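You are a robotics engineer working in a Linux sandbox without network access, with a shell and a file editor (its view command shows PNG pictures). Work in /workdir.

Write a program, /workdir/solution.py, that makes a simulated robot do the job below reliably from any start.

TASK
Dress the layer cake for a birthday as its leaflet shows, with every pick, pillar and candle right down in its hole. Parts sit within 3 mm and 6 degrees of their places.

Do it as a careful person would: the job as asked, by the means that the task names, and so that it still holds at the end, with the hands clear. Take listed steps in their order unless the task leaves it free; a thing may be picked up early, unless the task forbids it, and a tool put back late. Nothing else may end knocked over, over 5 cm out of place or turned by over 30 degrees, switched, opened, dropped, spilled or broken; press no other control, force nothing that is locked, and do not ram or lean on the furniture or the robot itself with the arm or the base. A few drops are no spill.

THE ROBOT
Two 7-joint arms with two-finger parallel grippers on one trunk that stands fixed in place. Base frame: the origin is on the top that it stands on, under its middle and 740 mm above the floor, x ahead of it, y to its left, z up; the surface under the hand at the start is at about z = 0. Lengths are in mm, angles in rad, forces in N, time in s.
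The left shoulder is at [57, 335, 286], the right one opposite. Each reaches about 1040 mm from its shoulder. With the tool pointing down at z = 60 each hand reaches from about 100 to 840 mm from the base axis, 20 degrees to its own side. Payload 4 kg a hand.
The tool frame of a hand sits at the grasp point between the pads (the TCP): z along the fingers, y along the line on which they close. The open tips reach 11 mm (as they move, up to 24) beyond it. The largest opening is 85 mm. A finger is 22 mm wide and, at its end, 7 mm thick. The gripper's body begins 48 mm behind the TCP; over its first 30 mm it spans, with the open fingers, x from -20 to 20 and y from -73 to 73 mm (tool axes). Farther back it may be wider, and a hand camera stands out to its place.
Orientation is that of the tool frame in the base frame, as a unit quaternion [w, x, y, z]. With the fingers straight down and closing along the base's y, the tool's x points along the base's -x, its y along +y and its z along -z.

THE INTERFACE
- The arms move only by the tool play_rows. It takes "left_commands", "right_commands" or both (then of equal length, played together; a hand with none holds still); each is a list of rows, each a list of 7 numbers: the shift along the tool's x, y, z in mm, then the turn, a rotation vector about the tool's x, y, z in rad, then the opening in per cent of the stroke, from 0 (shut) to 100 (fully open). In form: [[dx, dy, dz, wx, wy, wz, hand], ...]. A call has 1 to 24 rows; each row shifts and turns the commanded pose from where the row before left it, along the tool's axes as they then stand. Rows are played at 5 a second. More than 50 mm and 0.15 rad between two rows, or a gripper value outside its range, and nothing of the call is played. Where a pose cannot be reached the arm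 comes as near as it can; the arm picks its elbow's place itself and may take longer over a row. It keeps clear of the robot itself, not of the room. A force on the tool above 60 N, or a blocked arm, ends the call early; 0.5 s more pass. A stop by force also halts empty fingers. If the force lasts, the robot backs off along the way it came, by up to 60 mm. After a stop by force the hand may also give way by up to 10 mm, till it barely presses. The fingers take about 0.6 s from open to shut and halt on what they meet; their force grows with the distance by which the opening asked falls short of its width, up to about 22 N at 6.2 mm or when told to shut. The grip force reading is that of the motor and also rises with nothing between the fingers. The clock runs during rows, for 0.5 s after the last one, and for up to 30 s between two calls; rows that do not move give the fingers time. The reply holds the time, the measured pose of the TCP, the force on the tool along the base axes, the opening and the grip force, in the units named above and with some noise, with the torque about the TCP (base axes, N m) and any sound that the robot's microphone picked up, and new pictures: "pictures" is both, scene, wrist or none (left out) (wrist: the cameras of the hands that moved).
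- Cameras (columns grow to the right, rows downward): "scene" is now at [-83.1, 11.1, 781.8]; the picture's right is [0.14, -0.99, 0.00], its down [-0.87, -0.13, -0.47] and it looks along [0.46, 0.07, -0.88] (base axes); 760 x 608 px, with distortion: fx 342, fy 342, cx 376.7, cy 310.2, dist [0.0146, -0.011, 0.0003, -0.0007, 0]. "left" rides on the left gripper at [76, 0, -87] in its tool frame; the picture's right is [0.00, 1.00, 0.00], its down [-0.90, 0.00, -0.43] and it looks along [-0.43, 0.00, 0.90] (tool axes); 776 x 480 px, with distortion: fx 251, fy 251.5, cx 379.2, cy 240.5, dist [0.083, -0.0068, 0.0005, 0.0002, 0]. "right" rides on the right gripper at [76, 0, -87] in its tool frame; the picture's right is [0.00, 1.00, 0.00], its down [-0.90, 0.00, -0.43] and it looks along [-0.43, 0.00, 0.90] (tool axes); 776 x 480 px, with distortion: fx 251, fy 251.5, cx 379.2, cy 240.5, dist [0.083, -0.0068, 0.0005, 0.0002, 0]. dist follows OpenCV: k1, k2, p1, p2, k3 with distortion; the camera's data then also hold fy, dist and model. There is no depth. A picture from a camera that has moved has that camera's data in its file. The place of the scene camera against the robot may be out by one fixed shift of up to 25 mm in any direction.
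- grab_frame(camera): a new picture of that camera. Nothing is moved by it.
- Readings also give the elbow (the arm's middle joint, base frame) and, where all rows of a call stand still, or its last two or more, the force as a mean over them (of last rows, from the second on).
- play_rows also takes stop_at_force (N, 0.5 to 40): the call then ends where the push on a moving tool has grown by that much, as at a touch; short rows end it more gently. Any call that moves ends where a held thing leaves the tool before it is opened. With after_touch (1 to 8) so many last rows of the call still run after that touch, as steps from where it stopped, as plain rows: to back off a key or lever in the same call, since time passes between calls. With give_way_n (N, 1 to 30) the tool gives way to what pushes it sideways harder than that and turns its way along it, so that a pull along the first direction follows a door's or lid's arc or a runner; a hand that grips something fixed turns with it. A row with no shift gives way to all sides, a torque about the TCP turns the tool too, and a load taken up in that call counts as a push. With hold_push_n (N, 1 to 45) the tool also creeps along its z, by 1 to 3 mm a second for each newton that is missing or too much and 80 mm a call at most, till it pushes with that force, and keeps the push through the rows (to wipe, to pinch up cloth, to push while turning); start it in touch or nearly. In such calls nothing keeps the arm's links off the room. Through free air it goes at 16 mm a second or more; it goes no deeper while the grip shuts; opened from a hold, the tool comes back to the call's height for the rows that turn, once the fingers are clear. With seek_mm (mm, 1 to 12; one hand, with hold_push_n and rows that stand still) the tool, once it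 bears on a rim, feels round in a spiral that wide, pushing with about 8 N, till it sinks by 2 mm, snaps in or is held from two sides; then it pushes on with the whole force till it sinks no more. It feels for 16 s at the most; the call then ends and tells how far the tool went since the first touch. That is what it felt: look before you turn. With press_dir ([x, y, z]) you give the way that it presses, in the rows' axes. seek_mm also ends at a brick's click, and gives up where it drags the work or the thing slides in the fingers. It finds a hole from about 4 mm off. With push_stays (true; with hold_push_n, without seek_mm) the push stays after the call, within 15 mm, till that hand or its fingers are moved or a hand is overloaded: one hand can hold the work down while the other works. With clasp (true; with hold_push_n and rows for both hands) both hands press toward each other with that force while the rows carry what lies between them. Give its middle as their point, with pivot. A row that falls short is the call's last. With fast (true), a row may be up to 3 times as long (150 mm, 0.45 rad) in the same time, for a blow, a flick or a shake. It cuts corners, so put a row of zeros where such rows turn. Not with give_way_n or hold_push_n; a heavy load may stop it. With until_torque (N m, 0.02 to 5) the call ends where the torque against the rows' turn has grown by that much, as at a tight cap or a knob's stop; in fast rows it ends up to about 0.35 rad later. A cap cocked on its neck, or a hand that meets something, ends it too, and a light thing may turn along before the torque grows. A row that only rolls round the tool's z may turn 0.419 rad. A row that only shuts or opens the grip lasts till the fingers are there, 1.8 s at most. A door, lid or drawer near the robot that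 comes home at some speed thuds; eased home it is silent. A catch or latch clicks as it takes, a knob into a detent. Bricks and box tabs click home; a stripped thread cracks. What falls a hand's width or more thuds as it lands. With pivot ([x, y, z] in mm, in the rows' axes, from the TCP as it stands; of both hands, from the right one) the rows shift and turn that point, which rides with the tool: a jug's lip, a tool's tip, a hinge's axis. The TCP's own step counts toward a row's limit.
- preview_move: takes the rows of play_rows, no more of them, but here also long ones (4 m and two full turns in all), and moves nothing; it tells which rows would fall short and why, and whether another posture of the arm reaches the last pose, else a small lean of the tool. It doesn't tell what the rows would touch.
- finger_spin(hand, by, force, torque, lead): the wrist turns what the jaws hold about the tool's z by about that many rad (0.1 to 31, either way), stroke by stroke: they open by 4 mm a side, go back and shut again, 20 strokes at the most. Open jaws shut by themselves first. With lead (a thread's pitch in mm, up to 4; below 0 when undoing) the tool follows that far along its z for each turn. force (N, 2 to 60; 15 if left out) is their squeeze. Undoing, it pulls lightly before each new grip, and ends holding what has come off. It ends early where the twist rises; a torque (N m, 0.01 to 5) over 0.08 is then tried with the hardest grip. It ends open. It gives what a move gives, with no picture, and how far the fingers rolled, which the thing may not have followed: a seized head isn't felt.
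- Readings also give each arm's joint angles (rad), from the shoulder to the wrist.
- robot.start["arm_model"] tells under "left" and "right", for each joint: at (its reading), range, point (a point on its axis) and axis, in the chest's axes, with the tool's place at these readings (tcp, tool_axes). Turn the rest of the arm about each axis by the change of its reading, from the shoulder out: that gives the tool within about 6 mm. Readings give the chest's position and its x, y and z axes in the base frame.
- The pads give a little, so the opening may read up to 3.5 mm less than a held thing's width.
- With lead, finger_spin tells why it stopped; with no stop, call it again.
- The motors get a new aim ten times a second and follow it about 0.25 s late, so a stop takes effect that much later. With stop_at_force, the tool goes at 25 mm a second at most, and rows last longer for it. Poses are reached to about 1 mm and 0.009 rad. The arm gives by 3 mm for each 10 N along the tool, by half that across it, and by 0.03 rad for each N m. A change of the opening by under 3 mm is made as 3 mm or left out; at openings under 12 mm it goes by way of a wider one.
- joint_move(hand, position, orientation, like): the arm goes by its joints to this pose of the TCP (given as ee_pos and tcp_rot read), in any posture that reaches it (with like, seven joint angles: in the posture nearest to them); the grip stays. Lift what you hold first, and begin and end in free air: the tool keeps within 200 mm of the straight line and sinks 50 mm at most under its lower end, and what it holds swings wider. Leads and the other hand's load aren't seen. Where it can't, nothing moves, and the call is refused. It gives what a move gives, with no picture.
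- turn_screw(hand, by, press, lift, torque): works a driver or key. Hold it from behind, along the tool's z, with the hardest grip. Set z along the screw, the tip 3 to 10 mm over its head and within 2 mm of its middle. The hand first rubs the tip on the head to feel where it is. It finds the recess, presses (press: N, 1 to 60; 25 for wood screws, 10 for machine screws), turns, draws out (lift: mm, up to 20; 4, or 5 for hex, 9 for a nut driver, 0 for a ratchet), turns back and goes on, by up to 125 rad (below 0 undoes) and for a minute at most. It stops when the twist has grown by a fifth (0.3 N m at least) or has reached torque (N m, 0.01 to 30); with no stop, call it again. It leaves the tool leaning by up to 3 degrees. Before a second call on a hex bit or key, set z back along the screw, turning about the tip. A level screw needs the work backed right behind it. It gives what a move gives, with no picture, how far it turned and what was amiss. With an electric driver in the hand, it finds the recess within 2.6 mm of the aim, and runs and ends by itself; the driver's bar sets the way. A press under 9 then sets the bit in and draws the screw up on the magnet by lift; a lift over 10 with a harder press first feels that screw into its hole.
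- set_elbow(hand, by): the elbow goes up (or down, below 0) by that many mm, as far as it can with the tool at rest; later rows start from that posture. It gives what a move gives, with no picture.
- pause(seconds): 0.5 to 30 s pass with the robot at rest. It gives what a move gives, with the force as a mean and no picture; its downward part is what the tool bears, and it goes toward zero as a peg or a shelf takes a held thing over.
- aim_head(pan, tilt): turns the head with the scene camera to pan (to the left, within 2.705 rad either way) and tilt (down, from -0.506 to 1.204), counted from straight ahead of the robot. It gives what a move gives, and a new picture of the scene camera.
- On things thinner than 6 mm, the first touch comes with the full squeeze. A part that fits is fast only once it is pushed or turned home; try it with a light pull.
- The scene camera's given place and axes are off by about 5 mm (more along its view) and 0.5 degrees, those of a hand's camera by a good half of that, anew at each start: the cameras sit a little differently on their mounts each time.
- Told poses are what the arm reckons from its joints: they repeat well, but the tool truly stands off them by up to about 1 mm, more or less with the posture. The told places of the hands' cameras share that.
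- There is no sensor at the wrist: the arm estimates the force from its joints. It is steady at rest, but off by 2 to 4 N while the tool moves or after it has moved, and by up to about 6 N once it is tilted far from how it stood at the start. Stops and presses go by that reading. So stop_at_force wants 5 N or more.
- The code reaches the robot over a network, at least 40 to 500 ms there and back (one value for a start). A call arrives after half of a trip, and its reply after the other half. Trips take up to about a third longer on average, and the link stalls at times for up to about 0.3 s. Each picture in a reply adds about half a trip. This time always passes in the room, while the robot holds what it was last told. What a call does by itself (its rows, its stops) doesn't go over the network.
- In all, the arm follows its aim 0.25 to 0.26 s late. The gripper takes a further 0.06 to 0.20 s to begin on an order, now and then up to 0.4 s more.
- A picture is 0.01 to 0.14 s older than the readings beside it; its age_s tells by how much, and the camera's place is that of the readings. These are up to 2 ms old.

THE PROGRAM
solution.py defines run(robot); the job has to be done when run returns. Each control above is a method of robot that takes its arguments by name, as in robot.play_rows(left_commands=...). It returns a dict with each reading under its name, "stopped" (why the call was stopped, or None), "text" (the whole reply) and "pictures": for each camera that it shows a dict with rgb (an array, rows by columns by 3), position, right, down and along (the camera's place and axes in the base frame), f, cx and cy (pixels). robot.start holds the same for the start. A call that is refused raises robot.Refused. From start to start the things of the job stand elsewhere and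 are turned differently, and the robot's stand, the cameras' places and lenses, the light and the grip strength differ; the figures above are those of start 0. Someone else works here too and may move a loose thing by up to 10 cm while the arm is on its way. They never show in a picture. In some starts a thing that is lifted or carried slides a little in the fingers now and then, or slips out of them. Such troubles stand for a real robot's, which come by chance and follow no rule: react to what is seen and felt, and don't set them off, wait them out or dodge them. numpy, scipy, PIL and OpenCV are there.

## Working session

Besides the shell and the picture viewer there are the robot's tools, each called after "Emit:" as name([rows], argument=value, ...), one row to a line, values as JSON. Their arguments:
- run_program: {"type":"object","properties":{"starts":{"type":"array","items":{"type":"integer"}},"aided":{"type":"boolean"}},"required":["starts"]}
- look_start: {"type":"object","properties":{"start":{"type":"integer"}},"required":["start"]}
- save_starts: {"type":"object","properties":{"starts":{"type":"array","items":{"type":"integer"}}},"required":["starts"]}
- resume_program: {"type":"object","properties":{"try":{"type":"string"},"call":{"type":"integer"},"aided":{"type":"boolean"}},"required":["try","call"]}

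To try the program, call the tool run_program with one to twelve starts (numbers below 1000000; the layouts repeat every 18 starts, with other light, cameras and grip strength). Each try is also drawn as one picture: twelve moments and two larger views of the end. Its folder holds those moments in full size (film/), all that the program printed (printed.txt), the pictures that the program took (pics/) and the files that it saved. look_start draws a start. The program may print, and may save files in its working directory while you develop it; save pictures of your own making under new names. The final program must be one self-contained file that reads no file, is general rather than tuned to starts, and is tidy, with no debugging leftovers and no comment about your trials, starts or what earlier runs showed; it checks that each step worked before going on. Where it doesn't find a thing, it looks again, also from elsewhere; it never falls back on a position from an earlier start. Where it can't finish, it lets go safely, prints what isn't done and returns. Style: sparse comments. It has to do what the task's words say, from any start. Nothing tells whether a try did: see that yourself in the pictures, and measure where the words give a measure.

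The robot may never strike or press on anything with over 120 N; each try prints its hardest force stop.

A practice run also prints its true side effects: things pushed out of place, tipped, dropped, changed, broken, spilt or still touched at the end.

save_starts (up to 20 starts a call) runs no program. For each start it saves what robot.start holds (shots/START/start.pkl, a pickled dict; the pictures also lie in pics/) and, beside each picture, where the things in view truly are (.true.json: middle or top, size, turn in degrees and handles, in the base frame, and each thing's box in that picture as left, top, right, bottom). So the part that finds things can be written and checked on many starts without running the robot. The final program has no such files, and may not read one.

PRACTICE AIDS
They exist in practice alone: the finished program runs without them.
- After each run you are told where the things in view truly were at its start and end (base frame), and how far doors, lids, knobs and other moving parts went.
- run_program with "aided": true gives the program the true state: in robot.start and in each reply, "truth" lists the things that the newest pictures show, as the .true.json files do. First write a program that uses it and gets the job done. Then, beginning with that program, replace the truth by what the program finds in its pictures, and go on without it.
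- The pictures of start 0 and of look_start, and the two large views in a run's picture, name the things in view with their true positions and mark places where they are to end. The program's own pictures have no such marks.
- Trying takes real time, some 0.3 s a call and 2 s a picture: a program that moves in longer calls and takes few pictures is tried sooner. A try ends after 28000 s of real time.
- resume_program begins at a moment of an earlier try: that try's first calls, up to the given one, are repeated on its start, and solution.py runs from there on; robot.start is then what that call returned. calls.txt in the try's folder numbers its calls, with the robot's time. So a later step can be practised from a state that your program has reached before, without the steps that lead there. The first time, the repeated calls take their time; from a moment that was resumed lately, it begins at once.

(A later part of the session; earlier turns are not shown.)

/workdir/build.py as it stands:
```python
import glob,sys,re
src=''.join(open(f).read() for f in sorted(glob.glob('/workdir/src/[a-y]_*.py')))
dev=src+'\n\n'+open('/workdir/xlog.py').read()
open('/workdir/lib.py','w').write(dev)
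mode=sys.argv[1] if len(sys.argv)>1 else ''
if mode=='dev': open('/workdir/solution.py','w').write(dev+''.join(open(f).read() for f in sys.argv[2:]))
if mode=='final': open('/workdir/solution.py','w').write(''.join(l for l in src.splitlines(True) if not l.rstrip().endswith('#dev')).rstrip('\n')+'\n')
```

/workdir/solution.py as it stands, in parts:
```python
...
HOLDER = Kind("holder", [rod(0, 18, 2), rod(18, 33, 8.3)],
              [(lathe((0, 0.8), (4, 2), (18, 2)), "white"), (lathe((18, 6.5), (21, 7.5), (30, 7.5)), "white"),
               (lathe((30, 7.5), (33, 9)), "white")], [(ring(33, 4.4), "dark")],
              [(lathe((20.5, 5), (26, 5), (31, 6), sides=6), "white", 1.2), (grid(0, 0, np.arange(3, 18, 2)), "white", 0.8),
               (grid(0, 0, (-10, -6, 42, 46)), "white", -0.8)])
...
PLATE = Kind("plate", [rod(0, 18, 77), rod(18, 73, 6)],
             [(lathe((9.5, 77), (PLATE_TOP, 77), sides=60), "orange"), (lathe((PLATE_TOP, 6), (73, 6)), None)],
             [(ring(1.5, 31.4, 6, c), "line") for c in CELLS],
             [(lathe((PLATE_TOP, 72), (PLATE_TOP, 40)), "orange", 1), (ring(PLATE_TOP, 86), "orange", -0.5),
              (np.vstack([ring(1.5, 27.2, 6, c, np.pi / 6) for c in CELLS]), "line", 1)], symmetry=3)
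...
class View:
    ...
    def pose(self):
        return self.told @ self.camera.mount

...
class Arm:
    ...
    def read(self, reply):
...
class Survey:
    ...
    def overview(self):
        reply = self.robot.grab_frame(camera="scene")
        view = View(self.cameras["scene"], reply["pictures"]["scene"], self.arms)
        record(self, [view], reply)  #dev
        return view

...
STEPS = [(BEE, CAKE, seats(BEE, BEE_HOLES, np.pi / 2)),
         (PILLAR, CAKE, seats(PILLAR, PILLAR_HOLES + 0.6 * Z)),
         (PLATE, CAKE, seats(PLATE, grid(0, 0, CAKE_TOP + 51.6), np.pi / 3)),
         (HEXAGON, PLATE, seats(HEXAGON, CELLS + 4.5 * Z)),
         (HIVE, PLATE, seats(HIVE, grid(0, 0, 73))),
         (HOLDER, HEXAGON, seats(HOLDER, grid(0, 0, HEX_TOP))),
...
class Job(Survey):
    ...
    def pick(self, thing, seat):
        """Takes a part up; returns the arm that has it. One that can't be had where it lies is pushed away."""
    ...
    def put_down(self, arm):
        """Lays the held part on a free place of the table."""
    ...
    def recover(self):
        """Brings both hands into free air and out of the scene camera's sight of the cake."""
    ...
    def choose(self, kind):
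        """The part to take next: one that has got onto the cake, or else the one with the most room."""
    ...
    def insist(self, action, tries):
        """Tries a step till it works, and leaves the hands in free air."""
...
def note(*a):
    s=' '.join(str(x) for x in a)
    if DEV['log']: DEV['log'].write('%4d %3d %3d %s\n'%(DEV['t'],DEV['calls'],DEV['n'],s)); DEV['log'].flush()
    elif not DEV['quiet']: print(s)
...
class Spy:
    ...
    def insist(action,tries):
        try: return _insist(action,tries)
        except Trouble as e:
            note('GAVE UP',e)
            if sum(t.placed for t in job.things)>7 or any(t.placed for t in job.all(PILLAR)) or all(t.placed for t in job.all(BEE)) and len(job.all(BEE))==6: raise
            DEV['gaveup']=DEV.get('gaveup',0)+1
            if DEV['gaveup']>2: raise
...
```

```bash
cd /workdir && cat src/e_arm.py src/f_plan.py
```

```text
# ---------------------------------------------------------------- moving an arm

TRAVEL_HEIGHT = 110.0
BERTH = 50.0
TOUCH_FORCE = 3.0
WIGGLE = 1.7
SOFT_GRIPS = (45.5, 42.4)


class Arm:
    def __init__(self, robot, name, things):
        self.robot, self.name, self.things = robot, name, things
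        self.side = 1 if name == "left" else -1
        self.other = None
        self.opening = 20.0
        self.held = self.grip = self.use = None
        self.tries = 0
        self.random = np.random.default_rng(1)
        self.read(robot.start)
        self.aim = self.pose

    def read(self, reply):
        self.pose = shift(reply[self.name + "_ee_pos"])
        self.pose[:3, :3] = Rotation.from_quat(np.roll(reply[self.name + "_tcp_rot"], -1)).as_matrix()
        self.q = np.array(reply[self.name + "_joint angles"], float)
        self.width, self.squeeze = reply[self.name + "_gripper_width"], reply[self.name + "_grip_force"]
        self.force = np.array(reply[self.name + "_ft_force"], float)
        if self.held:
            self.held.pose = self.pose @ self.grip

    def call(self, control, **arguments):
        try:
            reply = getattr(self.robot, control)(**arguments)
        except self.robot.Refused as refusal:
            raise NoWay(f"{control} was refused: {refusal}") from refusal
        self.read(reply)
        self.other.read(reply)
        if reply["stopped"]:
            self.aim = self.pose
        return reply

    def hold(self, thing, use):
        self.held, self.use, self.tries = thing, use, 0
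        self.grip = squared(thing.kind, inv(self.pose) @ thing.pose, self.width)

    def rows(self, poses):
        """The rows through the poses. They count from the last aim, unless the arm is far off that."""
        error = untwist(inv(self.aim) @ self.pose)
        if norm(error[:3]) > 3 or norm(error[3:]) > 0.02:
            self.aim = self.pose
        steps = untwist(inv(np.concatenate([self.aim[None], poses[:-1]])) @ poses)
        self.aim = poses[-1]
        return np.c_[steps, np.full(len(steps), 100 * self.opening / STROKE)].tolist()

    def play(self, poses, **options):
        """Plays a row to each pose; returns why that was stopped, if it was.

        A light hold is at times told as lost; the move then goes on."""
        for _ in range(len(poses) // 24 + 8):
            stopped = self.call("play_rows", **{self.name + "_commands": self.rows(poses[:24])}, **options)["stopped"]
            if not stopped:
                poses = poses[24:]
            elif "left the tool" in stopped and all(arm.width > 2 for arm in (self, self.other) if arm.held):
                first = norm(untwist(inv(self.pose) @ poses[:24]) * [1, 1, 1, 300, 300, 300]).argmin()
                poses = np.concatenate([line(self.pose, poses[first]), poses[first + 1:]])
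                continue
            if stopped or not len(poses):
                break
        return stopped

    def follow(self, poses, **options):
        stopped = self.play(poses, **options)
        if stopped or norm(self.pose[:3, 3] - poses[-1, :3, 3]) > 8:
            raise Trouble(f"the {self.name} arm did not get there: {stopped}")

    def move(self, goal, step=40.0, **options):
        self.follow(line(self.pose, goal, step), **options)

    def above(self, pose, least=0):
        """The nearest pose straight above that is in free air."""
        poses = shift(np.arange(least, 260, 10)[:, None] * Z) @ pose
        hand, things = self.hand(poses), [thing for thing in self.obstacles() if thing.kind is not TRUNK]
        gaps = np.minimum(room(hand, things), height(hand) - TRAVEL_HEIGHT + 20)
        return poses[np.argmax(gaps.clip(max=22) - 0.03 * np.arange(len(poses)))]

    def rise(self):
        """Goes straight up into free air, or as far as the joints allow."""
        poses = line(self.pose, self.above(self.pose), 20)
        in_reach = slack(track(self.q, self.side, poses)) > min(0.1, slack(self.q) - 0.05)
        poses = poses[np.logical_and.accumulate(in_reach)]
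        if len(poses) and poses[-1, 2, 3] > self.pose[2, 3] + 1:
            self.follow(poses)

    def settle(self, goal, level, within, steps=7):
        """Corrects the aim till the hand truly stands at some level over a goal; returns the aim for the goal."""
        tip = (self.grip[:3, 3] if self.held else finger_reach(self.opening) * Z)[None]
        for _ in range(steps):
            miss = (apply(goal, tip) - apply(self.pose, tip))[0] + level * Z
            if norm(miss * [1, 1, 0.5]) < within:
                break
            self.follow((shift(0.6 * miss) @ self.aim)[None])
        note("   settle", _, miss.round(2))  #dev
        return shift(-level * Z) @ self.aim

    def lower(self, goal, depth, wiggle):
        """Steps down into a hole, most finely at its rim and its end; returns the height from which the hand is borne.

        With wiggle, each step just under the rim is a small circle."""
        rim = np.arange(depth + 4.2, max(depth - 5, 2), -0.8)
        forces, borne = [], 0
        for level in np.r_[rim, np.arange(rim[-1] - 2, 2.5, -2), np.arange(2, -0.5, -0.8)]:
            circle = ring(level, WIGGLE, 8)[:8 * (wiggle and rim[-1] <= level < depth)]
            stopped = self.play(shift(np.vstack([circle, level * Z])) @ goal)
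            push = self.force[2] - np.median(forces[:5]) if len(forces) > 1 else 0
            borne = max(borne, level) if stopped or push > TOUCH_FORCE else 0
            if stopped or push > TOUCH_FORCE + 1.5 * (2 < level < rim[-1]):
                note("   felt %.1f" % borne, np.round(forces, 1), self.force, untwist(inv(self.aim) @ self.pose)[:3], stopped)  #dev
                break
            forces.append(self.force[2])
        else: note("   free", np.round(forces, 1), self.force, untwist(inv(self.aim) @ self.pose)[:3])  #dev
        return borne

    def stay(self):
        return [0.0] * 6 + [100 * self.opening / STROKE]

    def set_opening(self, width):
        self.opening = float(np.clip(width, 0, STROKE))
        return self.call("play_rows", **{self.name + "_commands": [self.stay()] * 2})["stopped"]

    def close_softly(self):
        """Closes on a soft cake till the jaws, which may chatter at first, rest on it lightly; tells whether they do."""
        for width in SOFT_GRIPS:
            calm = []
            for _ in range(12):
                restless = self.set_opening(width) or self.squeeze > 4.5 or abs(self.width - width) > 1.8
                calm = [] if restless else calm + [self.squeeze]
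                note("   soft", self.width, self.squeeze, bool(restless))  #dev
                if len(calm) == 4:
                    break
            if calm and np.mean(calm) > 0.55:
                return True
        return False

    def hand(self, poses):
        """Balls for the hand and for what it holds."""
        balls = hand_balls(round(self.width if self.held else self.opening))
        if self.held:
            balls = np.vstack([balls, place_balls(self.grip, self.held.kind.balls)])
        return place_balls(poses, balls)

    def bulk(self, q):
        return np.concatenate([self.hand(links(q, self.side)[-1]), limb_balls(q, self.side)], -2)

    def obstacles(self, *but):
        return [t for t in self.things if t not in (self.held, self.other.held) + but]

    def limb_room(self, q):
        """The clearance of the links, also that of the hand from its own upper arm."""
        limbs, hand = limb_balls(q, self.side), self.hand(links(q, self.side)[-1])[..., PAD_BALLS::3, None, :]
        own = norm(hand[..., :3] - limbs[..., None, 8:, :3]) - hand[..., 3] - limbs[..., None, 8:, 3]
        return np.minimum.reduce([room(limbs[..., :11, :], self.obstacles()), height(limbs) - 100, own.min((-1, -2))])

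    def free_room(self, q, shared=True):
        """The clearance of the whole arm on its travels; shared counts the other arm in."""
        hand = self.hand(links(q, self.side)[-1])
        gap = np.minimum.reduce([self.limb_room(q), room(hand, self.obstacles()), height(hand) - TRAVEL_HEIGHT + 20])
        return np.minimum(gap, ball_gap(self.bulk(q), self.other.bulk(self.other.q)) - 10) if shared else gap

    def can_follow(self, q, poses, shared=False):
        """Whether the joints and links allow the straight ways through the poses."""
        if len(poses) < 2:
            return np.ones(q.shape[:-1], bool)
        path = track(q, self.side, polyline(poses))
        gap = self.limb_room(path)
        if shared:
            gap = np.minimum(gap, ball_gap(self.bulk(path)[..., ::2, :], limb_balls(self.other.q, -self.side)) - 10)
        return (slack(path).min(0) > 0.17) & (gap.min(0) > 5)

    def awkwardness(self, poses):
        q = postures(poses, self.side)
        return (strain(q, self.side) + 0.35 * np.abs(q - self.q).max(-1)).min(-1)

    def posture_for(self, poses, shared=False):
        """The best posture at the first of the poses from which the others can be followed."""
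        q = postures(poses[0], self.side)
        q = pull(q[slack(q) > 0.17], self.side, poses[0])
        if len(q):
            q = q[self.free_room(q, shared) > 8]
        if len(q):
            q = q[self.can_follow(q, poses, shared)]
        return q[np.argmin(strain(q, self.side) + 0.3 * norm(q - self.q))] if len(q) else None

    def fill(self, way):
        """For each leg of a route, the postures along it, a row apart."""
        legs = []
        for start, end in zip(way, way[1:]):
            tools = links(np.linspace(start, end, 30), self.side)[-1]
            steps = untwist(inv(tools[:-1]) @ tools[1:])
            length = np.cumsum(np.r_[0, np.maximum(norm(steps[:, :3]) / 44, norm(steps[:, 3:]) / 0.13) + 1e-6])
            marks = np.linspace(0, length[-1], int(length[-1]) + 2)[1:]
            legs.append(start + np.interp(marks, length, np.linspace(0, 1, 30))[:, None] * (end - start))
        return legs

    def gives_berth(self, ends, path):
        """Whether a path keeps off all things, and well off the cake and the leaflet, but near its ends."""
        tools = links(np.vstack([ends, path]), self.side)[-1]
        hand, away = self.hand(tools), norm(tools[:, None, :3, 3] - tools[:2, :3, 3])
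        shunned = [thing for thing in self.obstacles() if thing.placed or thing.kind is LEAFLET]
        return all((gaps > (gaps[:2] - 3 + 0.3 * away).min(1).clip(max=most)).all()
                   for gaps, most in ((room(hand, shunned), BERTH), (room(hand, self.obstacles()), 20)))

    def route(self, poses, shared):
        """The legs of a way through free air along which the joints can run evenly."""
        goal = self.posture_for(poses, shared)
        if goal is not None:
            ends = np.array([self.q, goal])
            margin = min(20, self.free_room(ends, shared).min() - 3)
            tools = links(ends, self.side)[-1]
            vias = [ends[:0]]
            for away in (70 * Z, 150 * Z, 230 * Z, -100 * tools[:, :3, 2], 70 * Z - 100 * tools[:, :3, 2]):
                clear = track(ends, self.side, shift(np.linspace(0, 1, 4)[1:, None, None] * away) @ tools)[-1]
                vias += [clear[:1], clear[1:], clear]
            random = ends.mean(0) + self.random.normal(size=(300, 7)) * np.linspace(0.15, 0.8, 300)[:, None]
            for i, via in enumerate(random[slack(random) > 0.17][:150]):
                vias.append(np.array([clear[0], via, clear[1]]) if i % 2 else via[None])
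            for via in vias:
                if not len(via) or slack(via).min() > 0.17 and self.free_room(via, shared).min() > margin:
                    legs = self.fill([self.q, *via, goal])
                    path = np.vstack(legs)
                    if all(self.gives_berth(ends, part) and self.free_room(part, shared).min() > margin
                           for part in (path[::-5], path)):
                        return legs
        raise NoWay(f"the {self.name} arm finds no way")

    def rows_serve(self, start, path, poses):
        """Whether rows, in which the elbow goes its own way, do as well as the postures of a path."""
        if not len(path):
            return True
        real = track(start, self.side, links(path, self.side)[-1])
        return (slack(real).min() > min(0.17, slack(start) - 0.02)
                and self.free_room(real).min() > min(12, self.free_room(np.array([start, path[-1]])).min() - 6)
                and strain(real[-1], self.side) < strain(path[-1], self.side) + 0.6
                and self.can_follow(real[-1], poses, True))

    def travel(self, poses, shared=False):
        """Goes through free air to the first of the poses, ready to follow the others.

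        The other arm makes way, unless shared says that it has to stay."""
        if not shared:
            path = np.vstack([self.q, *self.route(poses, False)])
            ahead = track(path[-1], self.side, polyline(poses)) if len(poses) > 1 else path[:0]
            self.other.make_way(self.bulk(np.vstack([path, ahead]))[:, PAD_BALLS:].reshape(-1, 4))
        legs = self.route(poses, True)
        path = np.vstack(legs)
        tools = np.concatenate([links(path[:-1], self.side)[-1], poses[:1]])
        if not self.rows_serve(self.q, path, poses):
            apart = np.flatnonzero(ball_gap(self.hand(tools), self.other.hand(self.other.pose)) > 55)
            if not len(apart) or not self.rows_serve(path[apart[-1]], path[apart[-1] + 1:], poses):
                raise NoWay(f"the {self.name} arm has no room to swing")
            if apart[0]:
                self.follow(tools[:apart[0] + 1])
            for i in np.cumsum([len(leg) for leg in legs]) - 1:
                if apart[0] < i < apart[-1]:
                    self.swing(path[i])
            self.swing(path[apart[-1]])
            tools = tools[min(apart[-1] + 1, len(tools) - 1):]
        self.follow(tools)

    def try_travel(self, poses, shared=False):
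        try:
            self.travel(poses, shared)
        except NoWay:
            return False
        return True

    def swing(self, q):
        tool = links(q, self.side)[-1]
        quaternion = np.roll(Rotation.from_matrix(tool[:3, :3]).as_quat(), 1)
        stopped = self.call("joint_move", hand=self.name, position=tool[:3, 3].tolist(),
                            orientation=quaternion.tolist(), like=q.tolist())["stopped"]
        if stopped:
            raise Trouble(f"the {self.name} arm was stopped: {stopped}")
        self.aim = tool

    def make_way(self, swept):
        """Gets as far out of some balls as it can."""
        swept = swept[np.unique(np.round(swept / 25), axis=0, return_index=True)[1]]
        now = ball_gap(self.bulk(self.q), swept)
        if now > 45:
            return
        bearing, far, z, roll = combos(rad(np.arange(-20, 130, 20)) * self.side, (340, 440), (230, 340, 450), rad([0, 90, -90]))
        places = (shoulder(self.side) + heading(bearing) * far[:, None]) * [1, 1, 0] + Z * z[:, None]
        poses = frame(places, -Z, self.pose[:3, 0] + 1e-3 * X) @ turn("z", roll)
        q = postures(poses, self.side)
        cost = strain(q, self.side) + np.abs(q - self.q).max(-1)
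        gaps = ball_gap(self.bulk(q[np.arange(len(q)), cost.argmin(1)])[:, ::2], swept)
        cost = cost.min(1) + np.maximum(90 - gaps, 0) / 15 + 50 * (gaps < now + 10)
        any(self.try_travel(poses[i:i + 1], True) for i in np.argsort(cost)[:40] if cost[i] < 50)


# ---------------------------------------------------------------- choosing grips

# How far above its lower end the finger tips hold a part from the top, and its width there.
TOP_GRIP = {BEE: (33, 16), HOLDER: (21.5, 15), PILLAR: (70, 22), CANDLE: (31, 8),
            HIVE: (5, 32), HEXAGON: (14, 50), PLATE: (40, 12)}
# The stretches of the axis by which a lying part can be taken, and its width there.
STEMS = {BEE: [(4, 26, 4)], HOLDER: [(4, 18, 4), (21, 30, 15)], PILLAR: [(7, 35, 12), (42, 79, 16)],
         CANDLE: [(1, 48, 8)], HIVE: [(2, 22, 32)]}
# How far each part goes into what bears it.
DEPTH = {BEE: 26, PILLAR: 35, PLATE: 9.5, HEXAGON: 4.5, HIVE: 14, HOLDER: 18, CANDLE: 12}
# How much wider than a part the fingers open.
PLAY = 9
CAMERA_IN_HAND = frame(np.array([76.4, 0, -86.7]), (-0.4305, 0, 0.9025), Y)


def has_flats(kind, width):
    """Whether pads that are so far apart lie on faces of a part, and so set its turn about its axis."""
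    return kind is HEXAGON or kind is BEE and width > 12


def is_askew(kind, width):
    """Whether the pads bear on the edges of a bee's body."""
    return kind is BEE and width > TOP_GRIP[BEE][1] + 0.3


def squared(kind, grip, width):
    """A part's pose in the hand as flat pads leave it: midway between them, with its axis along them."""
    level = (finger_reach(width) * Z - 6 * Z - grip[:3, 3]) @ grip[:3, 2]
    held, axis = apply(grip, level * Z[None])[0] * [1, 0, 1], grip[:3, 2] * [1, 0, 1]
    return frame(held, axis, np.cross(Y, axis) if has_flats(kind, width) else grip[:3, 0]) @ shift(-level * Z)


def top_grips(kind, tilts=(0,)):
    """Poses of the tool in the part's frame, and how poor each hold is."""
    level, width = TOP_GRIP[kind]
    count = kind.symmetry if kind in (BEE, HEXAGON) else 24
    roll, tilt = combos(np.arange(count) * 2 * np.pi / count, rad(tilts))
    inset = 4 + 8 * np.abs(np.sin(tilt))
    return (turn("z", roll) @ shift(Z * (level + inset + 3 * np.abs(tilt))[:, None]) @ turn("y", np.pi + tilt)
            @ shift(Z * (inset - finger_reach(width))[:, None])), 5 * np.abs(tilt)


def side_grips(thing, low, high, width):
    """Poses of the tool across a stretch of a part's stem, no lower than the table allows, and how poor each hold is."""
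    pitches = rad(np.arange(-60, 91, 7.5)) - wrap(np.arcsin(thing.pose[2, 2].clip(-1, 1)), rad(7.5))
    roll, pitch, level, depth = combos(rad(np.arange(-180, 180, 7.5)), pitches, np.linspace(low - 6, high, 20), (4, 7, 10, 13))
    poses = (frame(thing.pose[:3, 3], thing.pose[:3, 2], Z + 1e-3 * X) @ turn("z", roll) @ shift(level[:, None] * Z)
             @ turn("y", pitch - np.pi / 2) @ shift((depth - finger_reach(width))[:, None] * Z))
    poses, pitch, level, depth = (values[poses[:, 2, 2] < -0.45] for values in (poses, pitch, level, depth))
    back = (height(place_balls(poses, hand_balls(width + PLAY)[:PAD_BALLS])) - 0.8).clip(max=0) / poses[:, 2, 2]
    poses, along = poses @ shift(-back[:, None] * Z), np.arange(low + 0.5, high) - level[:, None]
    across, behind = along * np.cos(pitch)[:, None], (depth - back)[:, None] - along * np.sin(pitch)[:, None]
    contact = (((np.abs(across) < 10) & (behind < 35)) * ramp(behind, 1, 7)).sum(1)
    cost = 14 / contact.clip(1) + 2 * (1 + poses[:, 2, 2]) + np.abs(poses[:, 2, 1])
    keep = np.flatnonzero((contact > 3.5) & ((back < 3) | (depth == 4)))
    keep = keep[np.argsort(cost[keep] + 3 * np.random.default_rng(thing.failures).random(len(keep)))[:2500]]
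    poses, cost = poses[keep], cost[keep]
    wider = [Thing(Kind("", [solid]), thing.pose) for solid in thing.kind.solids if solid.half[0] > width / 2 + 1]
    free = np.minimum(*(room(place_balls(poses, hand_balls(width + extra)), wider, 5.0) for extra in (0, PLAY)))
    poses, cost = poses[free > 1.2], (cost + 1.5 / free.clip(1))[free > 1.2]
    return np.concatenate([poses, poses @ turn("z", np.pi)]), np.tile(cost, 2)


def receiving_grips(kind, grip, width):
    """The top grips that one hand can take while the other holds the part with a grip of some width."""
    grips, giver = top_grips(kind)[0], place_balls(inv(grip), hand_balls(round(width)))
    for back, extra in ((0, 0), (0, 2 * PLAY), (15, 2 * PLAY)):
        grips = grips[ball_gap(place_balls(grips @ shift(-back * Z), hand_balls(TOP_GRIP[kind][1] + extra)), giver) > 1.5]
    return grips


def lane(poses, width, things):
    """The clearance of the hand on its way down to each of the poses, and in closing there; the tips may graze the table."""
    opened = place_balls(poses, hand_balls(width + PLAY))
    gaps = [room(place_balls(poses, hand_balls(width)[:PAD_BALLS]), things, 15.0), 15 * height(opened)]
    return np.min(gaps + [room(opened + [0, 0, up, 0], things, 15.0) for up in (0, 25, 70)], 0)


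def is_hidden(point, poses, things):
    """Whether things stand between a point and the camera of a hand at each of the poses."""
    eyes = (poses @ CAMERA_IN_HAND)[:, None, :3, 3]
    return distance(point + unit(eyes - point) * np.arange(15, 100, 8.0)[:, None], things).min(1) < 6


def rank(arms, thing, poses, costs, width):
    """The arms and grips that have room at a part, about the best first."""
    down = poses[:, 2, 2] < -0.45
    poses, costs = poses[down], costs[down]
    unseen = ramp(apply(inv(poses), thing.centre[None])[:, 0, 0], 0, -10)
    costs = costs + 0.6 * unseen + 0.3 * arms[0].random.random(len(poses))
    costs = costs + 0.5 * np.array([arm.awkwardness(poses) for arm in arms])
    order = np.argsort(costs.min(0))[:(costs.min(0) < 25).sum()]
    things, waiting = arms[0].obstacles(thing), []
    for first in range(0, len(order), 150):
        batch = order[first:first + 150]
        hidden = is_hidden(thing.centre, shift(35 * Z) @ poses[batch], things)
        for i, gap, extra in zip(batch, lane(poses[batch], width, things), 0.5 * hidden):
            waiting += [(cost + extra + 6 / gap, i, arm.name) for cost, arm in zip(costs[:, i], arms) if gap > 1 and cost < 25]
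        waiting.sort()
        bound = costs[:, batch[-1]].min() + 0.8 if first + 150 < len(order) else np.inf
        while waiting and waiting[0][0] < bound:
            _, i, name = waiting.pop(0)
            yield next(arm for arm in arms if arm.name == name), poses[i]


def pick_plans(arms, thing, seat, spared):
    """Arms, grips and widths for a part, and whether it can then be placed, handed over or only moved.

    The spared arm is to place it only if the other one can't."""
    def from_top(tilts):
        poses, costs = top_grips(kind, tilts)
        for arm, pose in rank(arms, thing, thing.pose @ poses, costs, TOP_GRIP[kind][1]):
            fits = arm is not spared and len(placings(arm, inv(pose) @ thing.pose, thing, seat))
            yield arm, pose, TOP_GRIP[kind][1], "place" if fits else "move"

    def from_side(group):
        for low, high, width in STEMS.get(kind, ()) if group else ():
            for arm, pose in itertools.islice(rank(group, thing, *side_grips(thing, low, high, width), width), 200):
                fits = arm in givers and len(receiving_grips(kind, inv(pose) @ thing.pose, width))
                yield arm, pose, width, "hand over" if fits else "move"

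    kind, makeshifts = thing.kind, []
    givers = [arm for arm in arms if len(placings(arm.other, inv(top_grips(kind)[0][0]), thing, seat))]
    if spared in givers:
        givers = [spared]
    else:
        spared = None
    for plan in itertools.chain(from_top([0, -15, 15, -30, 30]), from_side(givers), from_top([-45, 45, -60, 60])):
        if plan[-1] == "move":
            makeshifts.append(plan)
        else:
            yield plan
    yield from makeshifts
    yield from from_side([arm for arm in arms if arm not in givers])


def crampedness(spots, thing, things):
    """How poor some places on the table are for taking a part from."""
    gaps = distance(spots + 10 * Z, things, far=200.0) - thing.kind.radius
    stands = norm(np.abs(spots[:, :2]) - shoulder(1)[:2])
    return ramp(norm(spots), 420, 720) * 3 + 6 * (ramp(spots[:, 0], 240, -200) + ramp(stands, 260, 60) + ramp(gaps, 60, -20))


def pushes(thing, things, table, nooks):
    """The shifts, best first, that take a part over the table to where it has more room, and off the known nooks."""
    bearing, far = combos(rad(np.arange(0, 360, 15)), (30, 55, 80, 110))
    shifts = heading(bearing) * far[:, None]
    gaps = room(place_balls(shift(np.linspace(0, 1, 10)[:, None, None] * shifts) @ thing.pose, thing.kind.balls), things)
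    ends = thing.centre * [1, 1, 0] + shifts
    off_table = np.array([norm(table.points[::3] - end).min() for end in (ends + 30 * heading(bearing))])
    costs = crampedness(ends, thing, things) + far / 80 + (gaps[0].clip(max=1) - gaps.min(0)).clip(0) / 1.5
    costs += np.random.default_rng(len(nooks)).random(len(costs)) * (0.5 + thing.failures / 3)
    costs += 1.2 * sum(ramp(norm((ends - nook)[:, :2]), 70, 20) for nook in nooks)
    behind = thing.spot * [1, 1, 0] + 8 * Z - heading(bearing)[:, None] * np.arange(10, 70, 4.0)[:, None]
    finger = behind[np.arange(len(behind)), (distance(behind, [thing]) > 7).argmax(1)]
    return [shifts[i] for i in np.argsort(costs) if off_table[i] < 15 and distance(finger[i], things) > 3]


def push_plans(arms, thing, table, nooks):
    """The part, arms and ways on which shut fingers come down behind it, push it and leave."""
    things, hand = arms[0].obstacles(thing), hand_balls(0)
    bearing, lean, roll = combos(rad(np.arange(0, 360, 20)), rad([5, 20, 35, 48, 60]), rad(np.arange(0, 360, 30)))
    tools = turn("z", bearing) @ turn("y", np.pi + lean) @ turn("z", roll)
    pads = place_balls(tools, hand[:PAD_BALLS])
    low = pads[..., 2:3] < height(pads)[:, None, None] + 7
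    foot = (pads[..., :3] * low).sum(1) / low.sum(1)
    tools = shift((thing.spot - foot) * [1, 1, 0] + (2.5 - height(pads))[:, None] * Z) @ tools
    tools = tools[height(place_balls(tools, hand[PAD_BALLS:])) > 4]
    costs = np.array([arm.awkwardness(tools) for arm in arms])
    tools, costs = tools[costs.min(0) < 25], costs[:, costs.min(0) < 25]
    for push, aside in itertools.product(pushes(thing, things, table, nooks)[:40], (0, 9, -9)):
        backs = np.arange(10, 80, 4.0)
        starts = shift(aside * np.cross(Z, unit(push)) - backs[:, None, None] * unit(push)) @ tools
        clear = room(place_balls(starts, hand[::2]), [thing], 6.0) > 4
        back, start = backs[clear.argmax(0)], starts[clear.argmax(0), np.arange(len(tools))]
        end = shift(push + (back - 14).clip(4, 22)[:, None] * unit(push)) @ start
        ways = np.array([shift(35 * Z) @ start, start, end, shift(35 * Z) @ end])
        ways = np.concatenate([ways[:1] @ shift(-70 * Z), ways, ways[-1:] @ shift(-70 * Z)])
        gaps = room(place_balls(ways[:3], hand), [thing], 15.0).min(0) - 1
        for pose in [*ways, *(ways[1:] + ways[:-1]) / 2, *np.linspace(start, end, 18)]:
            gaps[gaps > 1.5] = np.minimum(gaps[gaps > 1.5], room(place_balls(pose[gaps > 1.5], hand), things, 15.0))
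        raking = (-tools[:, :3, 2] @ unit(push)).clip(0)
        totals = 0.5 * costs + back / 20 + 4 * raking ** 2 + 6 / gaps.clip(0.1) + 50 * ((gaps <= 1.5) | ~clear.any(0))
        for a, i in zip(*np.unravel_index(np.argsort(totals, None)[:min(8, (totals < 25).sum())], totals.shape)):
            yield thing, arms[a], ways[:, i]


def placings(arm, grip, thing, seat):
    """The poses, best first, in which an arm that has this grip can hold a part on its seat."""
    count = thing.kind.symmetry or 24
    poses = seat @ turn("z", np.arange(count) * 2 * np.pi / count) @ inv(grip)
    things = arm.obstacles(thing)
    gaps = lane(poses, TOP_GRIP[thing.kind][1], things)
    hidden = is_hidden(seat[:3, 3] + DEPTH[thing.kind] * Z, poses, things)
    costs = arm.awkwardness(poses) + 8 / gaps.clip(0.1) + 2 * hidden
    return poses[np.argsort(costs)[:(costs < 30).sum()]]


def meetings(giver, taker, grips, cake):
    """Poses of both hands at which the taker can get the part from the giver, best first."""
    count = 8000
    parts = twist(np.c_[giver.random.uniform((200, -220, 170), (480, 220, 330), (count, 3)),
                        Rotation.random(count, giver.random).as_rotvec()])
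    gives, takes = parts @ inv(giver.grip), parts @ grips[giver.random.integers(len(grips), size=count)]
    keep = ((gives[:, 2, 2] < 0.1) & (takes[:, 2, 2] < 0.1) & ((takes[:, 1, 2] - gives[:, 1, 2]) * giver.side > 0.8)
            & (distance(parts[:, :3, 3], giver.obstacles(), far=80.0) > 70))
    parts, gives, takes = parts[keep], gives[keep], takes[keep]
    cost = (giver.awkwardness(gives) + taker.awkwardness(takes) + parts[:, 2, 3] / 200
            + ramp(norm(parts[:, :2, 3] - cake.pose[:2, 3]), 160, 110))
    return [(gives[i], takes[i]) for i in np.argsort(cost)[:60]]
```

```bash
cd /workdir && cat x9.py | head -30; cat > x10.py <<'EOF'


_surveyed=surveyed
def surveyed(job):
    _surveyed(job)
    coin=int(abs(job.cake.pose[0,3])*10)%2
    note('TEST coin',coin)
    def test():
        job.views=[job.overview()]
        kind=PLATE if coin else HOLDER
        arm=next((a for a in job.arms if a.held),None) or job.pick(job.choose(kind),job.cake.pose@STEPS[0][2][0])
        note('TEST put down',arm.held.kind.name)
        job.put_down(arm)
        note('TEST done',arm.pose[:3,3])
        job.recover()
    try: Job.insist(job,test,3)
    except Trouble as e: note('TEST failed',e)
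EOF
python build.py dev x10.py && python -c "import ast;ast.parse(open('solution.py').read())" && tail -25 solution.py; ls runs | tail -5
```

```text
PLANS=[tuple(np.arange(58,44.5,-1.0)),(54,51,48,45),(45,45),(55.5,52.5,49.5,46.5),tuple(np.arange(56.5,44.9,-0.5)),(46.5,46.5)]
def run(robot):
    job=Job(robot); watch(job)
    job.insist(job.get_bearings,4)
    job.insist(lambda: job.search([PLATE,BIG_RACK,SMALL_RACK,HEXAGON],6,False),2)
    base=3*int(np.random.default_rng(int(job.cake.pose[0,3]*10)).integers(2))
    for h,thing in enumerate(job.all(HEXAGON)):
      try:
        job.inspect(thing)
        poses,costs=top_grips(HEXAGON)
        for arm,goal in rank(job.arms,thing,thing.pose@poses,costs,54):
            arm.opening=59
            if arm.try_travel(np.array([arm.above(goal,75),goal])): break
        else: continue
        planned=inv(goal)@thing.pose
        def act(ws):
            r=arm.call('play_rows',**{arm.name+'_commands':[[0.0]*6+[100*float(w)/STROKE] for w in ws]})
            arm.opening=float(ws[-1])
            return '%4.1f/%-4.1f%s'%(arm.width,r[arm.name+'_grip_force'],'*' if r['stopped'] else ' ')
        for cycle in range(18):
            k=(cycle+h)%6
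            if cycle==0 or moved:
                arm.move(shift(50*Z)@goal,20)
                job.refit(thing,job.snap(arm)); goal=follow(goal,planned,thing)
                arm.move(shift(12*Z)@goal,8)
                aim=arm.settle(goal,12,0.7)
                arm.follow(line(arm.aim,aim,4))
                arm.settle(goal,0,0.35,2); aim=arm.aim
            t=DEV['t']
    def insist(action,tries):
        try: return _insist(action,tries)
        except Trouble as e:
            note('GAVE UP',e)
            if sum(t.placed for t in job.things)>7 or any(t.placed for t in job.all(PILLAR)) or all(t.placed for t in job.all(BEE)) and len(job.all(BEE))==6: raise
            DEV['gaveup']=DEV.get('gaveup',0)+1
            if DEV['gaveup']>2: raise
    if DEV['truth']: job.insist=insist


_surveyed=surveyed
def surveyed(job):
    _surveyed(job)
    coin=int(abs(job.cake.pose[0,3])*10)%2
    note('TEST coin',coin)
    def test():
        job.views=[job.overview()]
        kind=PLATE if coin else HOLDER
        arm=next((a for a in job.arms if a.held),None) or job.pick(job.choose(kind),job.cake.pose@STEPS[0][2][0])
        note('TEST put down',arm.held.kind.name)
        job.put_down(arm)
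        note('TEST done',arm.pose[:3,3])
        job.recover()
    try: Job.insist(job,test,3)
    except Trouble as e: note('TEST failed',e)
032_start128
032_start146
032_start149
032_start158
032_start161
```

Emit:
run_program(starts=[176,171,162,165,168,173], aided=true)

```text
start 176: the program ran to its end; ended at 2976 s after 1626 calls; force stops 0; side effects: none; picture: runs/033_start176/film.png
truly, at the start (base frame, mm): layer cake middle [335.0, -40.0, 39.0], turned -90.0 degrees; cake pillar middle [423.0, 362.0, 11.0], turned 161.0 degrees; cake pillar middle [354.0, 219.0, 50.0], turned -88.0 degrees; cake pillar middle [337.0, 117.0, 11.0], turned -80.0 degrees; honeycomb plate middle [475.0, 207.0, 37.0], turned -89.0 degrees; hexagon cake middle [142.0, -183.0, 18.0], turned 116.0 degrees; candle holder middle [435.0, -301.0, 8.0], turned -10.0 degrees; birthday candle middle [375.0, -246.0, 36.0], turned -93.0 degrees; hexagon cake middle [256.0, -319.0, 18.0], turned -90.0 degrees; candle holder middle [416.0, -406.0, 8.0], turned 5.0 degrees; birthday candle middle [373.0, -296.0, 36.0], turned -93.0 degrees; hexagon cake middle [266.0, -420.0, 18.0], turned -93.0 degrees; candle holder middle [165.0, -301.0, 8.0], turned 132.0 degrees; birthday candle middle [370.0, -346.0, 36.0], turned -93.0 degrees; sugar bee middle [344.0, 357.0, 8.0], turned 70.0 degrees; sugar bee middle [178.0, -11.0, 6.0], turned -169.0 degrees
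truly, at the end (base frame, mm): layer cake middle [335.0, -40.0, 39.0], turned -90.0 degrees; honeycomb plate middle [334.0, -40.0, 157.0], turned -90.0 degrees; hexagon cake middle [355.0, -5.0, 152.0], turned 30.0 degrees; candle holder middle [355.0, -76.0, 169.0], turned 84.0 degrees; birthday candle middle [356.0, -5.0, 203.0], turned -111.0 degrees; hexagon cake middle [354.0, -76.0, 152.0], turned -90.0 degrees; candle holder middle [292.0, -40.0, 169.0], turned -9.0 degrees; birthday candle middle [292.0, -40.0, 203.0], turned -137.0 degrees; hexagon cake middle [292.0, -40.0, 152.0], turned -30.0 degrees; candle holder middle [356.0, -5.0, 169.0], turned 141.0 degrees; birthday candle middle [355.0, -76.0, 203.0], turned -45.0 degrees; sugar bee middle [415.0, 7.0, 75.0], turned 120.0 degrees; sugar bee middle [256.0, -86.0, 75.0], turned 120.0 degrees; sugar bee middle [335.0, -132.0, 75.0], turned -179.0 degrees; sugar bee middle [336.0, 52.0, 75.0], turned -180.0 degrees; sugar bee middle [256.0, 6.0, 75.0], turned 60.0 degrees

start 171: the program ran to its end; ended at 2510 s after 1450 calls; force stops 1, the hardest at 60 N; side effects: none; picture: runs/033_start171/film.png
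truly, at the start (base frame, mm): layer cake middle [335.0, -40.0, 39.0], turned -90.0 degrees; cake pillar middle [449.0, 362.0, 11.0], turned -136.0 degrees; cake pillar middle [357.0, 215.0, 50.0], turned -90.0 degrees; cake pillar middle [392.0, 111.0, 11.0], turned -87.0 degrees; honeycomb plate middle [460.0, 215.0, 37.0], turned -90.0 degrees; hexagon cake middle [91.0, -47.0, 18.0], turned 3.0 degrees; candle holder middle [434.0, -402.0, 8.0], turned -63.0 degrees; birthday candle middle [368.0, -246.0, 36.0], turned -95.0 degrees; hexagon cake middle [119.0, -204.0, 18.0], turned -95.0 degrees; candle holder middle [162.0, -71.0, 8.0], turned -2.0 degrees; birthday candle middle [364.0, -296.0, 36.0], turned -95.0 degrees; hexagon cake middle [272.0, -419.0, 18.0], turned 177.0 degrees; candle holder middle [422.0, -322.0, 8.0], turned 115.0 degrees; birthday candle middle [359.0, -346.0, 36.0], turned -95.0 degrees; sugar bee middle [331.0, 299.0, 9.0], turned -1.0 degrees; sugar bee middle [476.0, 115.0, 19.0], turned 117.0 degrees
truly, at the end (base frame, mm): layer cake middle [335.0, -40.0, 39.0], turned -90.0 degrees; cake pillar middle [382.0, -40.0, 87.0], turned 97.0 degrees; honeycomb plate middle [336.0, -41.0, 157.0], turned -89.0 degrees; hexagon cake middle [356.0, -77.0, 152.0], turned 150.0 degrees; candle holder middle [355.0, -6.0, 169.0], turned 51.0 degrees; birthday candle middle [355.0, -6.0, 203.0], turned 35.0 degrees; hexagon cake middle [355.0, -5.0, 152.0], turned -29.0 degrees; candle holder middle [294.0, -42.0, 169.0], turned -151.0 degrees; birthday candle middle [294.0, -42.0, 203.0], turned -73.0 degrees; hexagon cake middle [294.0, -42.0, 152.0], turned -89.0 degrees; candle holder middle [356.0, -76.0, 169.0], turned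 152.0 degrees; birthday candle middle [356.0, -76.0, 203.0], turned -83.0 degrees; sugar bee middle [415.0, -86.0, 75.0], turned -120.0 degrees; sugar bee middle [255.0, -86.0, 75.0], turned -60.0 degrees; sugar bee middle [335.0, 53.0, 75.0], turned 0.0 degrees; sugar bee middle [335.0, -132.0, 75.0], turned 0.0 degrees

start 162: the program ran to its end; ended at 2062 s after 1357 calls; force stops 0; side effects: none; picture: runs/033_start162/film.png
truly, at the start (base frame, mm): layer cake middle [335.0, 60.0, 39.0], turned -90.0 degrees; cake pillar middle [281.0, 478.0, 11.0], turned -116.0 degrees; cake pillar middle [307.0, 314.0, 50.0], turned -94.0 degrees; cake pillar middle [387.0, 270.0, 11.0], turned 38.0 degrees; honeycomb plate middle [560.0, 385.0, 37.0], turned -119.0 degrees; hexagon cake middle [262.0, -119.0, 18.0], turned -102.0 degrees; candle holder middle [244.0, -297.0, 8.0], turned 180.0 degrees; birthday candle middle [436.0, -116.0, 36.0], turned -100.0 degrees; hexagon cake middle [146.0, -93.0, 18.0], turned -114.0 degrees; candle holder middle [409.0, -283.0, 8.0], turned -93.0 degrees; birthday candle middle [427.0, -166.0, 36.0], turned -100.0 degrees; hexagon cake middle [164.0, -220.0, 18.0], turned 29.0 degrees; candle holder middle [202.0, -346.0, 8.0], turned 116.0 degrees; birthday candle middle [418.0, -215.0, 36.0], turned -100.0 degrees; sugar bee middle [175.0, 102.0, 8.0], turned -122.0 degrees; sugar bee middle [248.0, 524.0, 8.0], turned -68.0 degrees
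truly, at the end (base frame, mm): layer cake middle [335.0, 60.0, 39.0], turned -90.0 degrees; cake pillar middle [381.0, 60.0, 87.0], turned -146.0 degrees; cake pillar middle [312.0, 20.0, 87.0], turned 81.0 degrees; honeycomb plate middle [334.0, 59.0, 157.0], turned 150.0 degrees; hexagon cake middle [355.0, 94.0, 152.0], turned 31.0 degrees; candle holder middle [355.0, 24.0, 169.0], turned -67.0 degrees; birthday candle middle [355.0, 94.0, 203.0], turned -131.0 degrees; hexagon cake middle [294.0, 59.0, 152.0], turned 150.0 degrees; candle holder middle [355.0, 94.0, 169.0], turned 76.0 degrees; birthday candle middle [356.0, 24.0, 203.0], turned 2.0 degrees; hexagon cake middle [355.0, 23.0, 152.0], turned -150.0 degrees; candle holder middle [294.0, 59.0, 169.0], turned 164.0 degrees; birthday candle middle [295.0, 59.0, 203.0], turned -109.0 degrees; sugar bee middle [335.0, -32.0, 75.0], turned -180.0 degrees; sugar bee middle [335.0, 152.0, 75.0], turned 0.0 degrees; sugar bee middle [255.0, 14.0, 75.0], turned -59.0 degrees

start 165: the program ran to its end; ended at 2117 s after 1430 calls; force stops 0; side effects: none; picture: runs/033_start165/film.png
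truly, at the start (base frame, mm): layer cake middle [321.0, -16.0, 39.0], turned -95.0 degrees; cake pillar middle [401.0, 340.0, 11.0], turned 175.0 degrees; cake pillar middle [357.0, 215.0, 50.0], turned -90.0 degrees; cake pillar middle [357.0, 160.0, 50.0], turned -90.0 degrees; honeycomb plate middle [518.0, 272.0, 37.0], turned -89.0 degrees; hexagon cake middle [248.0, -206.0, 18.0], turned -76.0 degrees; candle holder middle [164.0, -276.0, 8.0], turned -25.0 degrees; birthday candle middle [370.0, -225.0, 36.0], turned -69.0 degrees; hexagon cake middle [252.0, -289.0, 18.0], turned -69.0 degrees; candle holder middle [368.0, -412.0, 8.0], turned -171.0 degrees; birthday candle middle [389.0, -271.0, 36.0], turned -69.0 degrees; hexagon cake middle [257.0, -428.0, 18.0], turned 6.0 degrees; candle holder middle [463.0, -324.0, 8.0], turned 110.0 degrees; birthday candle middle [407.0, -318.0, 36.0], turned -69.0 degrees; sugar bee middle [141.0, 77.0, 8.0], turned -126.0 degrees; sugar bee middle [305.0, 335.0, 8.0], turned 98.0 degrees
truly, at the end (base frame, mm): layer cake middle [321.0, -16.0, 39.0], turned -95.0 degrees; cake pillar middle [294.0, -53.0, 87.0], turned -28.0 degrees; cake pillar middle [366.0, -20.0, 87.0], turned -58.0 degrees; honeycomb plate middle [320.0, -16.0, 157.0], turned 144.0 degrees; hexagon cake middle [337.0, -54.0, 152.0], turned -35.0 degrees; candle holder middle [280.0, -13.0, 169.0], turned 120.0 degrees; birthday candle middle [344.0, 19.0, 203.0], turned -101.0 degrees; hexagon cake middle [280.0, -13.0, 152.0], turned 145.0 degrees; candle holder middle [337.0, -53.0, 169.0], turned 93.0 degrees; birthday candle middle [337.0, -53.0, 203.0], turned 173.0 degrees; hexagon cake middle [344.0, 18.0, 152.0], turned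 -35.0 degrees; candle holder middle [344.0, 18.0, 169.0], turned 169.0 degrees; birthday candle middle [280.0, -12.0, 203.0], turned -97.0 degrees; sugar bee middle [237.0, -55.0, 75.0], turned -65.0 degrees; sugar bee middle [404.0, 22.0, 75.0], turned 115.0 degrees; sugar bee middle [329.0, 75.0, 75.0], turned 175.0 degrees

start 168: the program ran to its end; ended at 3076 s after 1450 calls; force stops 0; side effects: none; picture: runs/033_start168/film.png
truly, at the start (base frame, mm): layer cake middle [335.0, -40.0, 39.0], turned -90.0 degrees; cake pillar middle [357.0, 270.0, 50.0], turned -90.0 degrees; cake pillar middle [357.0, 215.0, 50.0], turned -90.0 degrees; cake pillar middle [357.0, 112.0, 11.0], turned 63.0 degrees; honeycomb plate middle [577.0, 250.0, 37.0], turned -174.0 degrees; hexagon cake middle [246.0, -241.0, 18.0], turned -72.0 degrees; candle holder middle [483.0, -190.0, 8.0], turned -43.0 degrees; birthday candle middle [429.0, -215.0, 36.0], turned -100.0 degrees; hexagon cake middle [261.0, -332.0, 18.0], turned -8.0 degrees; birthday candle middle [421.0, -265.0, 36.0], turned -100.0 degrees; hexagon cake middle [269.0, -444.0, 18.0], turned 34.0 degrees; candle holder middle [166.0, -315.0, 8.0], turned -4.0 degrees; birthday candle middle [412.0, -314.0, 36.0], turned -100.0 degrees; sugar bee middle [205.0, 289.0, 8.0], turned 75.0 degrees; sugar bee middle [317.0, 428.0, 8.0], turned -146.0 degrees; sugar bee middle [435.0, 291.0, 8.0], turned 15.0 degrees
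truly, at the end (base frame, mm): layer cake middle [335.0, -40.0, 39.0], turned -90.0 degrees; cake pillar middle [312.0, -1.0, 87.0], turned -20.0 degrees; cake pillar middle [312.0, -80.0, 87.0], turned -22.0 degrees; cake pillar middle [381.0, -39.0, 87.0], turned 64.0 degrees; honeycomb plate middle [599.0, 616.0, -9.0], turned -150.0 degrees; hexagon cake middle [246.0, -241.0, 18.0], turned -72.0 degrees; candle holder middle [483.0, -190.0, 8.0], turned -43.0 degrees; birthday candle middle [429.0, -215.0, 36.0], turned -100.0 degrees; hexagon cake middle [261.0, -332.0, 18.0], turned -8.0 degrees; candle holder middle [163.0, -422.0, 8.0], turned -78.0 degrees; birthday candle middle [421.0, -265.0, 36.0], turned -100.0 degrees; hexagon cake middle [269.0, -444.0, 18.0], turned 34.0 degrees; candle holder middle [166.0, -315.0, 8.0], turned -4.0 degrees; birthday candle middle [412.0, -314.0, 36.0], turned -100.0 degrees; sugar bee middle [255.0, -86.0, 75.0], turned 120.0 degrees; sugar bee middle [415.0, 6.0, 75.0], turned -60.0 degrees
Not done: plate, hexagon cake, hive, holder, candle (no plate is to be seen).

start 173: the program ran to its end; ended at 2097 s after 1385 calls; force stops 0; side effects: none; picture: runs/033_start173/film.png
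truly, at the start (base frame, mm): layer cake middle [335.0, 160.0, 39.0], turned -90.0 degrees; cake pillar middle [357.0, 470.0, 50.0], turned -90.0 degrees; cake pillar middle [357.0, 415.0, 50.0], turned -90.0 degrees; cake pillar middle [392.0, 304.0, 11.0], turned 37.0 degrees; honeycomb plate middle [561.0, 446.0, 37.0], turned 69.0 degrees; hexagon cake middle [125.0, 41.0, 18.0], turned -84.0 degrees; candle holder middle [251.0, -143.0, 8.0], turned -54.0 degrees; birthday candle middle [398.0, -6.0, 36.0], turned -86.0 degrees; hexagon cake middle [354.0, -235.0, 18.0], turned -84.0 degrees; candle holder middle [502.0, 126.0, 8.0], turned 164.0 degrees; birthday candle middle [402.0, -56.0, 36.0], turned -86.0 degrees; hexagon cake middle [115.0, -160.0, 18.0], turned 85.0 degrees; candle holder middle [250.0, -98.0, 8.0], turned 52.0 degrees; birthday candle middle [405.0, -106.0, 36.0], turned -86.0 degrees; sugar bee middle [299.0, 533.0, 8.0], turned -34.0 degrees; sugar bee middle [209.0, 479.0, 8.0], turned -30.0 degrees
truly, at the end (base frame, mm): layer cake middle [335.0, 160.0, 39.0], turned -90.0 degrees; cake pillar middle [311.0, 120.0, 87.0], turned 139.0 degrees; cake pillar middle [312.0, 200.0, 87.0], turned 133.0 degrees; honeycomb plate middle [335.0, 160.0, 157.0], turned 30.0 degrees; hexagon cake middle [355.0, 195.0, 152.0], turned -91.0 degrees; candle holder middle [355.0, 196.0, 168.0], turned 107.0 degrees; birthday candle middle [354.0, 196.0, 202.0], turned -102.0 degrees; hexagon cake middle [356.0, 124.0, 152.0], turned 90.0 degrees; candle holder middle [295.0, 160.0, 169.0], turned 80.0 degrees; birthday candle middle [295.0, 160.0, 203.0], turned -8.0 degrees; hexagon cake middle [295.0, 160.0, 152.0], turned 149.0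 degrees; candle holder middle [355.0, 124.0, 169.0], turned -28.0 degrees; birthday candle middle [354.0, 124.0, 203.0], turned -163.0 degrees; sugar bee middle [335.0, 68.0, 75.0], turned 0.0 degrees; sugar bee middle [414.0, 206.0, 75.0], turned 120.0 degrees; sugar bee middle [255.0, 206.0, 75.0], turned -120.0 degrees
```

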